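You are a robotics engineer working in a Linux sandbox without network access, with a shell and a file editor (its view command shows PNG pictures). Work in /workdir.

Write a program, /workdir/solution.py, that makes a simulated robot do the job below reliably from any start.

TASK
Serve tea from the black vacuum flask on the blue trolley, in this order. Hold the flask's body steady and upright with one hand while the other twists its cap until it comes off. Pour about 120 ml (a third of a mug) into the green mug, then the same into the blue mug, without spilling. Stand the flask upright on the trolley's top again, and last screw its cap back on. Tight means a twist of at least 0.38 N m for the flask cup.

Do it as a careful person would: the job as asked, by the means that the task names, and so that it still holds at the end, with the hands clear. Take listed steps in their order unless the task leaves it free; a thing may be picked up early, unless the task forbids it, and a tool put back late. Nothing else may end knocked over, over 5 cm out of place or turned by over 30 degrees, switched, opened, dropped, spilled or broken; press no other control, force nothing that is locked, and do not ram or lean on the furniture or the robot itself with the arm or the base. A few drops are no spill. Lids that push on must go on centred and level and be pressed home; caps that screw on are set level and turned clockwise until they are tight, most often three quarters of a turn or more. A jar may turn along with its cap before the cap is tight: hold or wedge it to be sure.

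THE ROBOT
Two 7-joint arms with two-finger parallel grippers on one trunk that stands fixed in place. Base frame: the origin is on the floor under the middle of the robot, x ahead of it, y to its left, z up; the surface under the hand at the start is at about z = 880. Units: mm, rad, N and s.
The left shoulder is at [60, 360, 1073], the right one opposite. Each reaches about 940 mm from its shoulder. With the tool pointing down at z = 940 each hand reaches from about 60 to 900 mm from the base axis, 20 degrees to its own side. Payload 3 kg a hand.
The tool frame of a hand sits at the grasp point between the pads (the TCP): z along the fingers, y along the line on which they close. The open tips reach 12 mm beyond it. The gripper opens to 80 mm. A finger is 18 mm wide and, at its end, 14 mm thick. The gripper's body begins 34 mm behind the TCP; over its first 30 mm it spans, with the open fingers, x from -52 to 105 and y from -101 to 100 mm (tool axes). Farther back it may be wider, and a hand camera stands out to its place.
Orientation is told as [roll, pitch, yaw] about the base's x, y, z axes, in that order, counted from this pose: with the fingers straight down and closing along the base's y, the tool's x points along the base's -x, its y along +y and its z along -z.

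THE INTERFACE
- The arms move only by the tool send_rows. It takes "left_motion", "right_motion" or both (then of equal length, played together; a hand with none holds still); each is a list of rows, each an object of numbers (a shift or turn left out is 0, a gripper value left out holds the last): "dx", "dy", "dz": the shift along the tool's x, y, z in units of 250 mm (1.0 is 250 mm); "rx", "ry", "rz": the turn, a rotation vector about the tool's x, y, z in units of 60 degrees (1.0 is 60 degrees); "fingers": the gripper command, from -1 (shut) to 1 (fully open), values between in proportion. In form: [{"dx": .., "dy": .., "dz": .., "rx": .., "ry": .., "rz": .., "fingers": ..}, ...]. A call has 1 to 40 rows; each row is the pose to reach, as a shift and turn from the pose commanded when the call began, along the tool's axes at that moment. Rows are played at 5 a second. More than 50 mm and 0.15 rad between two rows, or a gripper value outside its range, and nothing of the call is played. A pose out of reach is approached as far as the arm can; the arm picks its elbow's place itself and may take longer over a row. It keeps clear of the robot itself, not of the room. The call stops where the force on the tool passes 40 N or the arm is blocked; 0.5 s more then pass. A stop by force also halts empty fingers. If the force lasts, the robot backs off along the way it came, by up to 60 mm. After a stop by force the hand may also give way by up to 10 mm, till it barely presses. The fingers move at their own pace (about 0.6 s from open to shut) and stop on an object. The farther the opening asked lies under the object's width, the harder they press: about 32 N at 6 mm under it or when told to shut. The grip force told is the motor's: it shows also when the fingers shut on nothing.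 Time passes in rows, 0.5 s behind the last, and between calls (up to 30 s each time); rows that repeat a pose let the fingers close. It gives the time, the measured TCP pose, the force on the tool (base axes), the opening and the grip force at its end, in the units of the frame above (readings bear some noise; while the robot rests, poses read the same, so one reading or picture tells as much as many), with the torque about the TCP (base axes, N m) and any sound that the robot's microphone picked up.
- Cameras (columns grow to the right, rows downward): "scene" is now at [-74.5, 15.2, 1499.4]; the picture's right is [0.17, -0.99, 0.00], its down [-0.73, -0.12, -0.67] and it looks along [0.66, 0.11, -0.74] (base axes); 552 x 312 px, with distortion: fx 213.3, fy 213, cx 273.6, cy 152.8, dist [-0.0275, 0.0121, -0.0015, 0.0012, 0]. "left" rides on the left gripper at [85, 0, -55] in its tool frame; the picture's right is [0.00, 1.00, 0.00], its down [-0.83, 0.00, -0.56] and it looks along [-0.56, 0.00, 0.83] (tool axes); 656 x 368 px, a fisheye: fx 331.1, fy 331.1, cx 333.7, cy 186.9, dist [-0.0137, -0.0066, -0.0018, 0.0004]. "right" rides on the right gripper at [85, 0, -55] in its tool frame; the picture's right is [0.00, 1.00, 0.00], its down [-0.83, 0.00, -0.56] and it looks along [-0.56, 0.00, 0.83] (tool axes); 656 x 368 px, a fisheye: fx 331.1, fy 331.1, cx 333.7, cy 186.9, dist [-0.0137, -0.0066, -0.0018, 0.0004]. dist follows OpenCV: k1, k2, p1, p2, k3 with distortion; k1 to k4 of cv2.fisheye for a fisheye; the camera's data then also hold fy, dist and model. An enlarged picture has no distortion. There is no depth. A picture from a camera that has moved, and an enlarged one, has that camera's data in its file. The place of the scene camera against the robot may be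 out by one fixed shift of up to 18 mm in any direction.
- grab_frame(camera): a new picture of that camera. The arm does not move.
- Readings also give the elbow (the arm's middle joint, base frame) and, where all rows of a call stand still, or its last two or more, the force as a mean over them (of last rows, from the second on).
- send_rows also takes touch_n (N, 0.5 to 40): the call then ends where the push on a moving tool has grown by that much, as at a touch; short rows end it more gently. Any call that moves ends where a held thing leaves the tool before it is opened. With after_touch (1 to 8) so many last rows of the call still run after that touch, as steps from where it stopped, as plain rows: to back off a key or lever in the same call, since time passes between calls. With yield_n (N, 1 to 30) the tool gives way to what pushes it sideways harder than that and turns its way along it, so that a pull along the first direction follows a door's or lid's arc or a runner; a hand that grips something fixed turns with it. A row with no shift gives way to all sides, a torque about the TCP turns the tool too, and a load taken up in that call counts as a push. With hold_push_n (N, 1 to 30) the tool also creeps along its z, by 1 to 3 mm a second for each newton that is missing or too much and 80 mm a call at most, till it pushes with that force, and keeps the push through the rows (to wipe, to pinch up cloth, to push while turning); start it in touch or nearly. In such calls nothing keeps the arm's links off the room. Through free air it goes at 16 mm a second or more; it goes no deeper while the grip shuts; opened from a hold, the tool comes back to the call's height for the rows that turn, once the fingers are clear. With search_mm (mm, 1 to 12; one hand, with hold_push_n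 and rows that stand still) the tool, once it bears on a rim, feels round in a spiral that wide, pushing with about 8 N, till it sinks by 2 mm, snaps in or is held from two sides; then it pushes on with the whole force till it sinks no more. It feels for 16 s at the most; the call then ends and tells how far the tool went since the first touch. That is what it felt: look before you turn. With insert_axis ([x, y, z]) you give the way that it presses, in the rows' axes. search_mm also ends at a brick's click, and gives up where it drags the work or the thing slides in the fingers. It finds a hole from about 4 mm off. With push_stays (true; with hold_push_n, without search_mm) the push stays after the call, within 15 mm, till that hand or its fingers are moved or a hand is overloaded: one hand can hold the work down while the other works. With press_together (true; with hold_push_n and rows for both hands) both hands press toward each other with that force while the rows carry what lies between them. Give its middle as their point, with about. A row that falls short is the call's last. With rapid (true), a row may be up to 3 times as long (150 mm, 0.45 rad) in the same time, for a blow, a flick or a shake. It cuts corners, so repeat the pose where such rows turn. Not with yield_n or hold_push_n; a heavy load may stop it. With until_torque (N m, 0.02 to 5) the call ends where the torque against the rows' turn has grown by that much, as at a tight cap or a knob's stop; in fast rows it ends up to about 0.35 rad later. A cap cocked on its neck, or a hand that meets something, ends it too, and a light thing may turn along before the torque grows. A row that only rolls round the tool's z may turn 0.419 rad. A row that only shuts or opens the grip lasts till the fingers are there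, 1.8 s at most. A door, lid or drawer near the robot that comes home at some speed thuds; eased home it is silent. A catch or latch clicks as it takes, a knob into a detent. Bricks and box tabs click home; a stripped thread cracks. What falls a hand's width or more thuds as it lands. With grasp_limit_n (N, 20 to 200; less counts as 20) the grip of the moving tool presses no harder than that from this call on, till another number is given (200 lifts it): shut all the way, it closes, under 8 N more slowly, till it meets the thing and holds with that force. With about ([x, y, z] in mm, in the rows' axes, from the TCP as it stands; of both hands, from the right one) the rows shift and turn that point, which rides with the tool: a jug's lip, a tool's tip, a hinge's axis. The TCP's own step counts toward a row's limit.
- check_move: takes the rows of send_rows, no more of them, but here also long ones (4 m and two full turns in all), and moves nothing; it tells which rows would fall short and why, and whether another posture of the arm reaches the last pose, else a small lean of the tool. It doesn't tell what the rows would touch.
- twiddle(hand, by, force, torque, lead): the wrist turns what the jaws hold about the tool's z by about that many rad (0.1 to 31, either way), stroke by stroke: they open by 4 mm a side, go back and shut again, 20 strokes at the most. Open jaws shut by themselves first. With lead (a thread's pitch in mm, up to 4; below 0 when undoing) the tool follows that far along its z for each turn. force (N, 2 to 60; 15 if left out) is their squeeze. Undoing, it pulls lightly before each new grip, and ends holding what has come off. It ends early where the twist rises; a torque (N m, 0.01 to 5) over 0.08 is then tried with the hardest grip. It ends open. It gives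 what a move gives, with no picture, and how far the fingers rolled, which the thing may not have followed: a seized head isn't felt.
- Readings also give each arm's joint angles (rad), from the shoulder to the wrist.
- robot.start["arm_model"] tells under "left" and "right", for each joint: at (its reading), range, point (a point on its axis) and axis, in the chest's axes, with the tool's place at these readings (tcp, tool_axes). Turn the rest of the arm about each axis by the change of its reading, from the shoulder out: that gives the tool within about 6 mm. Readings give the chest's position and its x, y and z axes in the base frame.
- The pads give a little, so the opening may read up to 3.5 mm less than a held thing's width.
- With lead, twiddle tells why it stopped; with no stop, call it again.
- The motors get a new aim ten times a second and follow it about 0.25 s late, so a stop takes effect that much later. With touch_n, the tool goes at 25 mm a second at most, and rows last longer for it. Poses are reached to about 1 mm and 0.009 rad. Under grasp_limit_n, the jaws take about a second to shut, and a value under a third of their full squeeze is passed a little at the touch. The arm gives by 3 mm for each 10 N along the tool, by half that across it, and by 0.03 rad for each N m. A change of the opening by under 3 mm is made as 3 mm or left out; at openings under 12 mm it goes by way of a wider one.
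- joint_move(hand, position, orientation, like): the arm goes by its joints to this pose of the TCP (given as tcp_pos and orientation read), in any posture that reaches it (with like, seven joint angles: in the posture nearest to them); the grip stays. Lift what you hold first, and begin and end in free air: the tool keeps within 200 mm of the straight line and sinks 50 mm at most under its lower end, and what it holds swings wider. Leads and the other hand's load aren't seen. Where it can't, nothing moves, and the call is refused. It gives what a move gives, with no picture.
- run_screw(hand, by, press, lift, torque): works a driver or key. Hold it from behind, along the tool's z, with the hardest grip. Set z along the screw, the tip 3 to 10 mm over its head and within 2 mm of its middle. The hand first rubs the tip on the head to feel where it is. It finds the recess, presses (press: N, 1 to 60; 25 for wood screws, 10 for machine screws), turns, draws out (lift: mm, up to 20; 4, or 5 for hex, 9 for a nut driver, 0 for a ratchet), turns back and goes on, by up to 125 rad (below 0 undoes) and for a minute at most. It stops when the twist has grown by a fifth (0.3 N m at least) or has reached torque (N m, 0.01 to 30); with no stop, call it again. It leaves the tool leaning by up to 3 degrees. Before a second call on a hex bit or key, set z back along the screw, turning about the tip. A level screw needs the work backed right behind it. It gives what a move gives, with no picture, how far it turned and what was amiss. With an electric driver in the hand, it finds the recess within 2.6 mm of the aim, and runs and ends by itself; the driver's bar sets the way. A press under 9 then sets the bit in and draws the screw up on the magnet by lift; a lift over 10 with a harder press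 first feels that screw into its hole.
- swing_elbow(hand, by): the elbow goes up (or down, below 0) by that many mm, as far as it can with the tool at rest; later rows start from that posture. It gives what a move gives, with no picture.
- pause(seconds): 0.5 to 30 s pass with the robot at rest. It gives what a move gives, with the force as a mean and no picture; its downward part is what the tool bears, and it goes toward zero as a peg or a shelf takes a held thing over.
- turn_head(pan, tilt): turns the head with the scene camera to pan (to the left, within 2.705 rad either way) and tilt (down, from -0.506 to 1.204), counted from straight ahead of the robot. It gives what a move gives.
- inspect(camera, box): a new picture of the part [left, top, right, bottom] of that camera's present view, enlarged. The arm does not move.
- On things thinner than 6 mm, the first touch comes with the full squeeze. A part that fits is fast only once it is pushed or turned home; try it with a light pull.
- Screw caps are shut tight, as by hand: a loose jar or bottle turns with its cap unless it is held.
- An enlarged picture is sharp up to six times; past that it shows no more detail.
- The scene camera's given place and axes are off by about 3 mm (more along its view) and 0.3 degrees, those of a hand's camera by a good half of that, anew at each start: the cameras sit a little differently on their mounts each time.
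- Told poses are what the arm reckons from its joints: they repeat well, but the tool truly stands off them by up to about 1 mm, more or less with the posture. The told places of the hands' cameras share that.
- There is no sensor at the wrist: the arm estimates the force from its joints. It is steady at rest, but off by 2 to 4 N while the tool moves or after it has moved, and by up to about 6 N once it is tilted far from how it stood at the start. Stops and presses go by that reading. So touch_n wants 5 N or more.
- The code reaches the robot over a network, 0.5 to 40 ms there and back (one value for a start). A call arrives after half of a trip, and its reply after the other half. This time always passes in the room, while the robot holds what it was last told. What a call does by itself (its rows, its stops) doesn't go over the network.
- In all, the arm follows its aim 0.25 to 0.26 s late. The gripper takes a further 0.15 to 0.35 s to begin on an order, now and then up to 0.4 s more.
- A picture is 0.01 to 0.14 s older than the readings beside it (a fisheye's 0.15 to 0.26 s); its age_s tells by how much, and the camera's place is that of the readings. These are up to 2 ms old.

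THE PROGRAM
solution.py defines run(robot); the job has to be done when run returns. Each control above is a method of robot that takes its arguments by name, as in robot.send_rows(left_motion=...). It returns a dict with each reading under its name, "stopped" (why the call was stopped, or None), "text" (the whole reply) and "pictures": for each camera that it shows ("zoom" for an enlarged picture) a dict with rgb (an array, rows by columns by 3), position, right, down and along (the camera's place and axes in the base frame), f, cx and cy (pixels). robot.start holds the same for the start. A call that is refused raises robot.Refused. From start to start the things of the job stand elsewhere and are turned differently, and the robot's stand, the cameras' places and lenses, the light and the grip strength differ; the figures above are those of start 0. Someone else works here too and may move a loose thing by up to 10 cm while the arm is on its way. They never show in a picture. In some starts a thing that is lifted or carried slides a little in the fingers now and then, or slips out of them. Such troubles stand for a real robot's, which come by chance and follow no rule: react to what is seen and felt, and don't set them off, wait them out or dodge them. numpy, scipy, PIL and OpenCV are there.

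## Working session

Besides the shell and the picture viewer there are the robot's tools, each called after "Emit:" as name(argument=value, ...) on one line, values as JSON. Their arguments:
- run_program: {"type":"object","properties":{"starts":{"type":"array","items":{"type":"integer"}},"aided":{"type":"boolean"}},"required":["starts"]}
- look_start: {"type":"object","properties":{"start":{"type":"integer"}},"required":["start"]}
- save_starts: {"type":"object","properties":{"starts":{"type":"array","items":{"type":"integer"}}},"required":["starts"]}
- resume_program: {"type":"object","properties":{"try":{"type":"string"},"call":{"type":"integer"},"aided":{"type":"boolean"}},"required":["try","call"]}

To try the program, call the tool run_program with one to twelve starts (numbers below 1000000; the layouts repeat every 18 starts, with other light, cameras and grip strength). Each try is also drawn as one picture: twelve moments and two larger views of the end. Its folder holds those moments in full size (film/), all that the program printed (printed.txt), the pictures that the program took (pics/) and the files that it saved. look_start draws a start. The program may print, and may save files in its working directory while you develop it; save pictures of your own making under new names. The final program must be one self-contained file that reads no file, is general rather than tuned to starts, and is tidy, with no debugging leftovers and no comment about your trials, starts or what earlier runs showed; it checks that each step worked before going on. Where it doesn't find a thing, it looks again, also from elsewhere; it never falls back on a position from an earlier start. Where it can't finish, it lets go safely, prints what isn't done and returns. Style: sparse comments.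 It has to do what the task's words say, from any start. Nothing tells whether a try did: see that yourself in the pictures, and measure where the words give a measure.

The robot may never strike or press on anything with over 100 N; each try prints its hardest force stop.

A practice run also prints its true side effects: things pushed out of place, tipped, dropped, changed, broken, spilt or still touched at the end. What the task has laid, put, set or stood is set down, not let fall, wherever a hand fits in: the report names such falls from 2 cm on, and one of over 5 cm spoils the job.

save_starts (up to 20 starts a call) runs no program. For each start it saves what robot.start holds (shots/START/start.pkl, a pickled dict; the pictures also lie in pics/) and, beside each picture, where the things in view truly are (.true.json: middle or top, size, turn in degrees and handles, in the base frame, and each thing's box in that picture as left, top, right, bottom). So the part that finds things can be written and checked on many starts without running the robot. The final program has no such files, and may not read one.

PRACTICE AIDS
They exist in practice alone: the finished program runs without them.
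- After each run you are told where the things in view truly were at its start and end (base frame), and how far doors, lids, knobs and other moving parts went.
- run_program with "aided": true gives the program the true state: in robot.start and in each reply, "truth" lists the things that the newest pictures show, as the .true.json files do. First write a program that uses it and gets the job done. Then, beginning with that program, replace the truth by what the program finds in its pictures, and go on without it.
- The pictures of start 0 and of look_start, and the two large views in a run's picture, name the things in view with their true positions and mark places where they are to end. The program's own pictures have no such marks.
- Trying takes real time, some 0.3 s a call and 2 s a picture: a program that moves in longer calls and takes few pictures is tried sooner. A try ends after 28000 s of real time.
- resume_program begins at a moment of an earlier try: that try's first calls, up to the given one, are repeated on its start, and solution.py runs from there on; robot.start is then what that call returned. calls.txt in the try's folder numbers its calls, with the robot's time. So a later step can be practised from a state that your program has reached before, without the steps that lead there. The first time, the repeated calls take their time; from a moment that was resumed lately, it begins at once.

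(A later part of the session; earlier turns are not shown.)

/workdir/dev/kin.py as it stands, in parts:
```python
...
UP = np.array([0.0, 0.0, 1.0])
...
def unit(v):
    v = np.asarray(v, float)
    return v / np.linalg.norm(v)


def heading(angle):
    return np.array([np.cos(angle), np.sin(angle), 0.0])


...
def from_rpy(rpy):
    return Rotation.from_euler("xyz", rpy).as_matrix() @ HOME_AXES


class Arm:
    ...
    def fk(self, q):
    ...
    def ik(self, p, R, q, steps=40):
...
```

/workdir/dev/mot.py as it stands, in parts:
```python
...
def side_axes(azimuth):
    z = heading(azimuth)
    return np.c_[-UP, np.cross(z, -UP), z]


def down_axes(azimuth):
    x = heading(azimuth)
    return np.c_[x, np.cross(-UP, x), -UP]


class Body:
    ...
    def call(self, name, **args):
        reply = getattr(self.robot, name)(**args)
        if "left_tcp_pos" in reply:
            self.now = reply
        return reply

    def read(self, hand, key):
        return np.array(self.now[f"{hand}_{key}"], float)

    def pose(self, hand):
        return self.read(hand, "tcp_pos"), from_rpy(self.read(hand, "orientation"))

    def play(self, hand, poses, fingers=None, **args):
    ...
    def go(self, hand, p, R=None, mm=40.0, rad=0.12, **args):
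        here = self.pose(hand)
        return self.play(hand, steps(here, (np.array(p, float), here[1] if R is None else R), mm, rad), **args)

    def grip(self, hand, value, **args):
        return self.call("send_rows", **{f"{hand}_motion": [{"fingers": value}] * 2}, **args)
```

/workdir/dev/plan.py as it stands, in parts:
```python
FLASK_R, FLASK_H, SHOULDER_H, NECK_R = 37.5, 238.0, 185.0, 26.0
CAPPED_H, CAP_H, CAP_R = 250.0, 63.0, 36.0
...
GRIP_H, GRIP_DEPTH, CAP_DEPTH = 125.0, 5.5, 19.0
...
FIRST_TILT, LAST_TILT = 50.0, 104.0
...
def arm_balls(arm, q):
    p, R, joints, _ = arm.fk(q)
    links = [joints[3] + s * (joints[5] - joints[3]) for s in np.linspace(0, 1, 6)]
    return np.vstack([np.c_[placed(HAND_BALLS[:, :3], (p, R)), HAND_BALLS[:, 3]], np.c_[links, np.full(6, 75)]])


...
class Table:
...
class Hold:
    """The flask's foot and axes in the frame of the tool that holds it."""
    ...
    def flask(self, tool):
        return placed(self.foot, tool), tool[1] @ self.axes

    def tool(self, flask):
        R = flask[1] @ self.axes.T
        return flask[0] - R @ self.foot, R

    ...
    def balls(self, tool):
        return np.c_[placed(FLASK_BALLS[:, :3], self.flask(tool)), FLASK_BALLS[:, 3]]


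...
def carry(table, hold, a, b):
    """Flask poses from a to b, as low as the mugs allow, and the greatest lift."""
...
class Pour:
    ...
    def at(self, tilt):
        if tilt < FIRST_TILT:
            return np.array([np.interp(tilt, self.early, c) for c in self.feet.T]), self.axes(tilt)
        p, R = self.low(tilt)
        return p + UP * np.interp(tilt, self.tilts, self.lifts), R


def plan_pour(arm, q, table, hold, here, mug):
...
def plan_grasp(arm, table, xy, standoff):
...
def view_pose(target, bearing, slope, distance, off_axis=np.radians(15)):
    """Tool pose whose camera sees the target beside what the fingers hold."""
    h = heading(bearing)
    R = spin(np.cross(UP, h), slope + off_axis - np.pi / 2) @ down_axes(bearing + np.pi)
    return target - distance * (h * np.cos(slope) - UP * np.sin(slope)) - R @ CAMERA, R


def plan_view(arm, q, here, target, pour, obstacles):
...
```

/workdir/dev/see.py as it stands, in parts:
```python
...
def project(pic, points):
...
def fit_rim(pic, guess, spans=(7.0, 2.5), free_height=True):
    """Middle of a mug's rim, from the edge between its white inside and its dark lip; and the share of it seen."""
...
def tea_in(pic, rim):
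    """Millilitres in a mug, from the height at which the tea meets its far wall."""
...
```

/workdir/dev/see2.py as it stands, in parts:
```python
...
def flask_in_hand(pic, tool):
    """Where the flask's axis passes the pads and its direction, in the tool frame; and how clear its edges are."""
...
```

```bash
cd /workdir/dev; cat > dbg.py <<'E'

np.set_printoptions(precision=2, suppress=True, linewidth=200)
def brief(b, tag, reply=None, hands=('left','right')):
    n = b.now
    print(f"[{tag}] t={n['t']}", (reply or {}).get('stopped') or '')
    for h in hands:
        p, R = b.pose(h)
        print('   ', h, p, 'x', R[:,0], 'z', R[:,2], 'F', n.get(h+'_mean force', n[h+'_wrist_force']), 'T', n[h+'_wrist_torque'], 'open', n[h+'_opening'], n[h+'_gripper_force'], 'q', np.array(n[h+'_joint angles']))
def truth(b, show=False):
    r = b.robot.grab_frame(camera='scene')
    T = r['truth']
    if show:
        for t in T:
            if 'flask' in t['name'] or show == 2: print('      T', {k: v for k, v in t.items() if k not in ('size',)})
    return T
def named(T, n):
    return [t for t in T if t['name'] == n]

class Spy:
    """Prints sounds, stops, and sudden changes of the true state."""
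    def __init__(self, robot):
        self.r = robot; self.start = robot.start; self.Refused = robot.Refused
        self.n = 0; self.last = {}; self.rel = {}; self.log = []
        self.note('start', robot.start)
    def __getattr__(self, name):
        def f(**a):
            r = getattr(self.r, name)(**a); self.n += 1
            self.note(name, r)
            return r
        return f
    def note(self, name, r):
        if r.get('stopped'): print(f'      #{self.n} {name} t={r.get("t")} STOP', r['stopped'][:90])
        for l in r['text'].split('\n'):
            if not l.startswith(('left','right','chest','head','t:','stopped','truth')) and l.strip() and name not in ('grab_frame', 'inspect', 'start'): print(f'      #{self.n} TEXT', l[:200])
        if 'left_tcp_pos' not in r: return
        self.log.append({k: v for k, v in r.items() if k not in ('pictures', 'text', 'arm_model')} | {'n': self.n, 'call': name})
        T = r.get('truth') or []
        ms = named(T, 'enamel mug')
        for t in T:
            if 'centre' not in t: continue
            key = t['name']
            if key == 'enamel mug':
                if len(ms) != 2: continue
                key += str(ms.index(t))
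            c = np.array(t['centre'])
            hand = {'vacuum flask': 'right', 'flask cup': 'left'}.get(key)
            if hand and r[hand + '_gripper_force'] > 5 and 55 < r[hand + '_opening'] < 76:
                R = from_rpy(r[hand + '_orientation']); rel = R.T @ (c - r[hand + '_tcp_pos'])
                if key not in self.rel or np.linalg.norm(rel - self.rel[key]) > 2.5:
                    print(f'      #{self.n} t={r["t"]} HELD {key} {rel} tilt {t["tilt"]} at {c} open {r[hand + "_opening"]} force {r[hand + "_gripper_force"]}'); self.rel[key] = rel
                self.last[key] = c
            else:
                self.rel.pop(key, None)
                if key not in self.last or np.linalg.norm(c - self.last[key]) > 4:
                    print(f'      #{self.n} t={r["t"]} {"MOVED" if key in self.last else "AT"} {key} {self.last.get(key)} -> {c} yaw {t["yaw"]} tilt {t["tilt"]}; L {r["left_tcp_pos"]} R {r["right_tcp_pos"]}'); self.last[key] = c
    def save(self):
        import pickle; pickle.dump(self.log, open('log.pkl', 'wb'))
E
cat > e9.py <<'E'

def run(robot):
    spy = Spy(robot)
    try: job(spy)
    finally: spy.save()

def job(robot):
    b = Body(robot)
    arms = {h: Arm(robot.start, h) for h in ('left', 'right')}
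    q = lambda h: b.read(h, 'joint angles')
    def zoom(cam, P, half):
        pic = b.call('grab_frame', camera=cam)['pictures'][cam]
        c = project(pic, P); r = half*pic['f']/np.linalg.norm(P-pic['position'])
        H, W = pic['rgb'].shape[:2]
        box = [int(max(0,c[0]-r)), int(max(0,c[1]-r)), int(min(W,c[0]+r)), int(min(H,c[1]+r))]
        return box, b.call('inspect', camera=cam, box=box)
    def mugs(T):
        ms = named(T, 'enamel mug')
        if len(ms) == 2:
            for n, m in zip(('green', 'blue'), ms):
                tb.mugs[n] = np.array(m['centre'][:2]) - 15.5*heading(np.radians(m['yaw']))[:2]
    def measure():
        pic = b.call('grab_frame', camera='right')['pictures']['right']
        pt, ax, s = flask_in_hand(pic, b.pose('right'))
        print('   measured', pt, np.degrees(ax[1:]), s)
        return pt, ax
    def update():
        pt, ax = measure()
        x = unit(np.array([0, 0, 1.]) - ax[2]*ax)
        hold.axes = np.c_[x, np.cross(ax, x), ax]
        hold.foot = np.array([0, 0, pt[2] + bias]) - 125*ax
    def torque(): return (b.now['left_wrist_torque'][2], b.now['right_wrist_torque'][2])
    tb = Table(883.)
    T = robot.start['truth']; mugs(T)
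    c = np.array(named(T, 'hoist trolley top')[0]['top'][:2]); tb.low = c-[270,210]; tb.high = c+[270,210]
    b.call('turn_head', pan=0.0, tilt=0.72)
    zoom('scene', np.r_[c, 960], 340)
    survey = view_pose(np.r_[c, 920], np.radians(-90), np.radians(62), 540, np.radians(27))
    p, R = b.pose('right')
    b.go('right', [p[0], min(p[1], -330), 1330])
    b.go('left', *survey)
    b.call('pause', seconds=0.5)
    T = b.call('grab_frame', camera='left')['truth']; mugs(T)
    f = np.array(named(T, 'vacuum flask')[0]['centre'][:2])
    for attempt in range(3):
        _, psi, gap, q0 = plan_grasp(arms['right'], tb, f, 170)
        R = side_axes(psi); z = R[:, 2]; g = np.r_[f, tb.top + GRIP_H]
        high = g - 170*z + 200*UP
        r = b.call('joint_move', hand='right', position=list(high), orientation=[0, -np.pi/2, psi], like=list(arms['right'].ik(high, R, q0)))
        brief(b, 'high', r, ['right'])
        moved = False
        for d in (170, 110, 60):
            r = b.go('right', g - d*z, R, mm=25)
            b.call('pause', seconds=0.5)
            T = b.call('grab_frame', camera='right')['truth']
            T = T if named(T, 'vacuum flask') else truth(b)
            new = np.array(named(T, 'vacuum flask')[0]['centre'][:2])
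            if np.linalg.norm(new - f) > 3:
                print('MOVED flask', f, new, d, b.now['t']); f = new; moved = True
                b.go('right', g - 170*z, R); b.go('right', high, R)
                break
        if not moved: break
    b.go('right', g - GRIP_DEPTH*z, R, mm=8)
    brief(b, 'grip', b.grip('right', -1), ['right'])
    pt0, ax0 = measure(); bias = GRIP_DEPTH - pt0[2]
    axis = b.pose('right')[0] + GRIP_DEPTH*z
    cap = np.r_[axis[:2], tb.top + CAPPED_H - CAP_DEPTH]
    L0 = down_axes(np.radians(20))
    b.go('left', cap + 110*UP, L0)
    b.call('pause', seconds=0.5)
    b.call('grab_frame', camera='left')
    b.go('left', cap + 45*UP, L0)
    b.go('left', cap, L0, mm=8)
    for k in range(5):
        b.grip('left', -1)
        if k == 0:
            print('torque', torque(), b.now['left_opening'], b.now['left_gripper_force'])
            for j in range(3):
                b.call('send_rows', left_motion=[{'rz': -0.05}, {'rz': -0.1}]); print('torque', torque(), [(t['name'], t['yaw']) for t in truth(b) if 'flask' in t['name']])
        r = b.call('send_rows', left_motion=[{'rz': -0.05*i} for i in range(1, 5)] + [{'rz': -0.2-0.3*i, 'dz': -0.2*i/250} for i in range(1, 13 if k else 12)])
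        brief(b, 'stroke', r, ['left']); print([(t['name'], t['yaw']) for t in truth(b) if 'flask' in t['name']])
        p, Rl = b.pose('left')
        b.go('left', p + 4*UP, mm=2)
        if b.pose('left')[0][2] - p[2] > 2: break
        b.call('send_rows', left_motion=[{'dz': 4/250}])
        b.grip('left', 1)
        b.go('left', b.pose('left')[0], down_axes(np.radians(200)), rad=0.14)
        b.call('send_rows', left_motion=[{'rz': 3.0*i/8} for i in range(1, 9)])
    else: return
    off = p, Rl
    b.go('left', p + 70*UP, Rl, mm=10)
    b.call('grab_frame', camera='left')
    b.go('left', np.r_[p[:2], survey[0][2]]); b.go('left', *survey)
    hold = Hold()
    home = hold.flask(b.pose('right'))
    last = FIRST_TILT
    for name in ('green', 'blue'):
        b.call('pause', seconds=0.5)
        mugs(b.call('grab_frame', camera='left')['truth']); mugs(truth(b)); update()
        if b.now['left_opening'] < 60: print('CAP LOST')
        if b.now['right_opening'] < 60: print('FLASK LOST'); return
        here = hold.flask(b.pose('right'))
        cost, P, way, path, margin, lift = plan_pour(arms['right'], q('right'), tb, hold, here, tb.mugs[name])
        print('plan', name, cost, np.degrees([P.bearing, P.hand_side]), margin, lift)
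        r = b.play('right', [hold.tool(x) for x in way])
        b.call('pause', seconds=0.5)
        brief(b, 'carried', r, ['right']); mugs(truth(b))
        obs = np.vstack([np.vstack([arm_balls(arms['right'], j), hold.balls(arms['right'].fk(j)[:2])]) for j in path[-14::2]])
        _, vp, bearing, gap, dist = plan_view(arms['left'], q('left'), b.pose('left'), np.r_[tb.mugs[name], 935], P, obs)
        r = b.play('right', [hold.tool(P.at(t)) for t in np.arange(4, FIRST_TILT + 0.1, 2.875)])
        r = b.go('left', *vp); brief(b, 'view', r)
        b.call('pause', seconds=0.5)
        update()
        if b.now['right_opening'] < 60: print('FLASK LOST'); return
        box, r = zoom('left', np.r_[tb.mugs[name], 950], 70)
        mugs(truth(b))
        rim, share = fit_rim(r['pictures']['zoom'], np.r_[tb.mugs[name], 961.5]); print('rim', rim, share, tb.mugs[name])
        tilt = FIRST_TILT
        if last - 6 > tilt:
            b.play('right', [hold.tool(P.at(t)) for t in np.linspace(tilt, last - 6, 16)]); tilt = last - 6
        log = [(b.now['t'], 0.0)]
        while tilt < LAST_TILT:
            r = b.call('inspect', camera='left', box=box)
            v = tea_in(r['pictures']['zoom'], rim); t = b.now['t']
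            rate = (v - log[-1][1]) / max(0.3, t - log[-1][0]); log.append((t, v))
            print(f'   t {t} tilt {tilt:.1f} v {v:.1f} rate {rate:.1f} true tilt', [x['tilt'] for x in named(r['truth'], 'vacuum flask')], 'hand tilt %.2f' % np.degrees(np.arccos(-b.pose('right')[1][2, 0])), b.now['right_wrist_force'])
            if v + 0.35*rate + 8 > 120: break
            want = np.clip((120 - v)/4, 6, 14)
            step = (4 if tilt < 66 else 2 if tilt < 74 else 1.0) if v == 0 else np.clip((want - rate)/16 + want*0.8/24, 0, 1.0)
            tilt += step
            b.play('right', [hold.tool(P.at(tilt))] * (1 + (step > 3)))
        last = tilt
        b.play('right', [hold.tool(P.at(t)) for t in np.arange(tilt - 4, tilt - 13, -4)])
        b.call('pause', seconds=1)
        r = b.call('inspect', camera='left', box=box); print('FINAL', name, tea_in(r['pictures']['zoom'], rim))
        b.play('right', [hold.tool(P.at(t)) for t in np.linspace(tilt - 12, FIRST_TILT, 10)])
        b.go('left', *survey)
        b.play('right', [hold.tool(P.at(t)) for t in np.linspace(FIRST_TILT, 0, 16)])
    mugs(truth(b)); update()
    way, lift = carry(tb, hold, hold.flask(b.pose('right')), (home[0] + 12*UP, home[1]))
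    brief(b, 'home', b.play('right', [hold.tool(x) for x in way]), ['right'])
    update()
    p, R = hold.tool((home[0] + 12*UP, home[1]))
    b.go('right', p, R, mm=5, rad=0.04)
    brief(b, 'down', b.go('right', p - 35*UP, R, mm=3, touch_n=7), ['right'])
    b.grip('right', 1); truth(b)
    hold = Hold()
    b.go('right', *hold.tool(home), mm=3, rad=0.04)
    brief(b, 'regrip', b.grip('right', -1), ['right'])
    measure()
    if b.now['left_opening'] < 60: print('CAP LOST'); truth(b, 2); return
    b.go('left', np.r_[off[0][:2], survey[0][2]], L0)
    b.go('left', off[0] + 150*UP - 65*L0[:, 0], L0)
    b.call('pause', seconds=0.5)
    zoom('left', np.r_[off[0][:2], 883 + FLASK_H], 50)
    b.go('left', off[0] + 90*UP, L0, mm=20)
    b.call('send_rows', left_motion=[{'rz': -3.6*i/10} for i in range(1, 11)])
    R = b.pose('left')[1]
    R = down_axes(np.arctan2(R[1, 0], R[0, 0]))
    b.go('left', off[0] + 60*UP, R, mm=10); truth(b, True)
    brief(b, 'in', b.go('left', off[0] - 15*UP, R, mm=5, touch_n=6))
    r = b.call('send_rows', left_motion=[{'rz': 0.3*i} for i in range(1, 13)], hold_push_n=5, until_torque=0.4)
    brief(b, 'on', r)
    b.grip('left', 1)
    b.call('send_rows', left_motion=[{'rz': -3.6*i/10} for i in range(1, 11)])
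    b.grip('left', -1)
    print('torque', torque())
    r = b.call('send_rows', left_motion=[{'rz': 0.1*i} for i in range(1, 37)], hold_push_n=5, until_torque=0.3)
    brief(b, 'on', r)
    for j in range(10):
        b.call('send_rows', left_motion=[{'rz': 0.06}, {'rz': 0.06}]); print('torque', torque(), [(t['name'], t['yaw']) for t in truth(b) if 'flask' in t['name']])
        if torque()[0] - torque()[1] > 1.1: break
    b.grip('left', 1); print('torque', torque())
    b.go('left', b.pose('left')[0] + 120*UP)
    b.grip('right', 1)
    p, R = b.pose('right'); b.go('right', p - 120*R[:, 2], mm=15)
    truth(b, 2)
E
cat kin.py mot.py plan.py see.py see2.py dbg.py e9.py > ../solution.py
```

```text
(no output)
```

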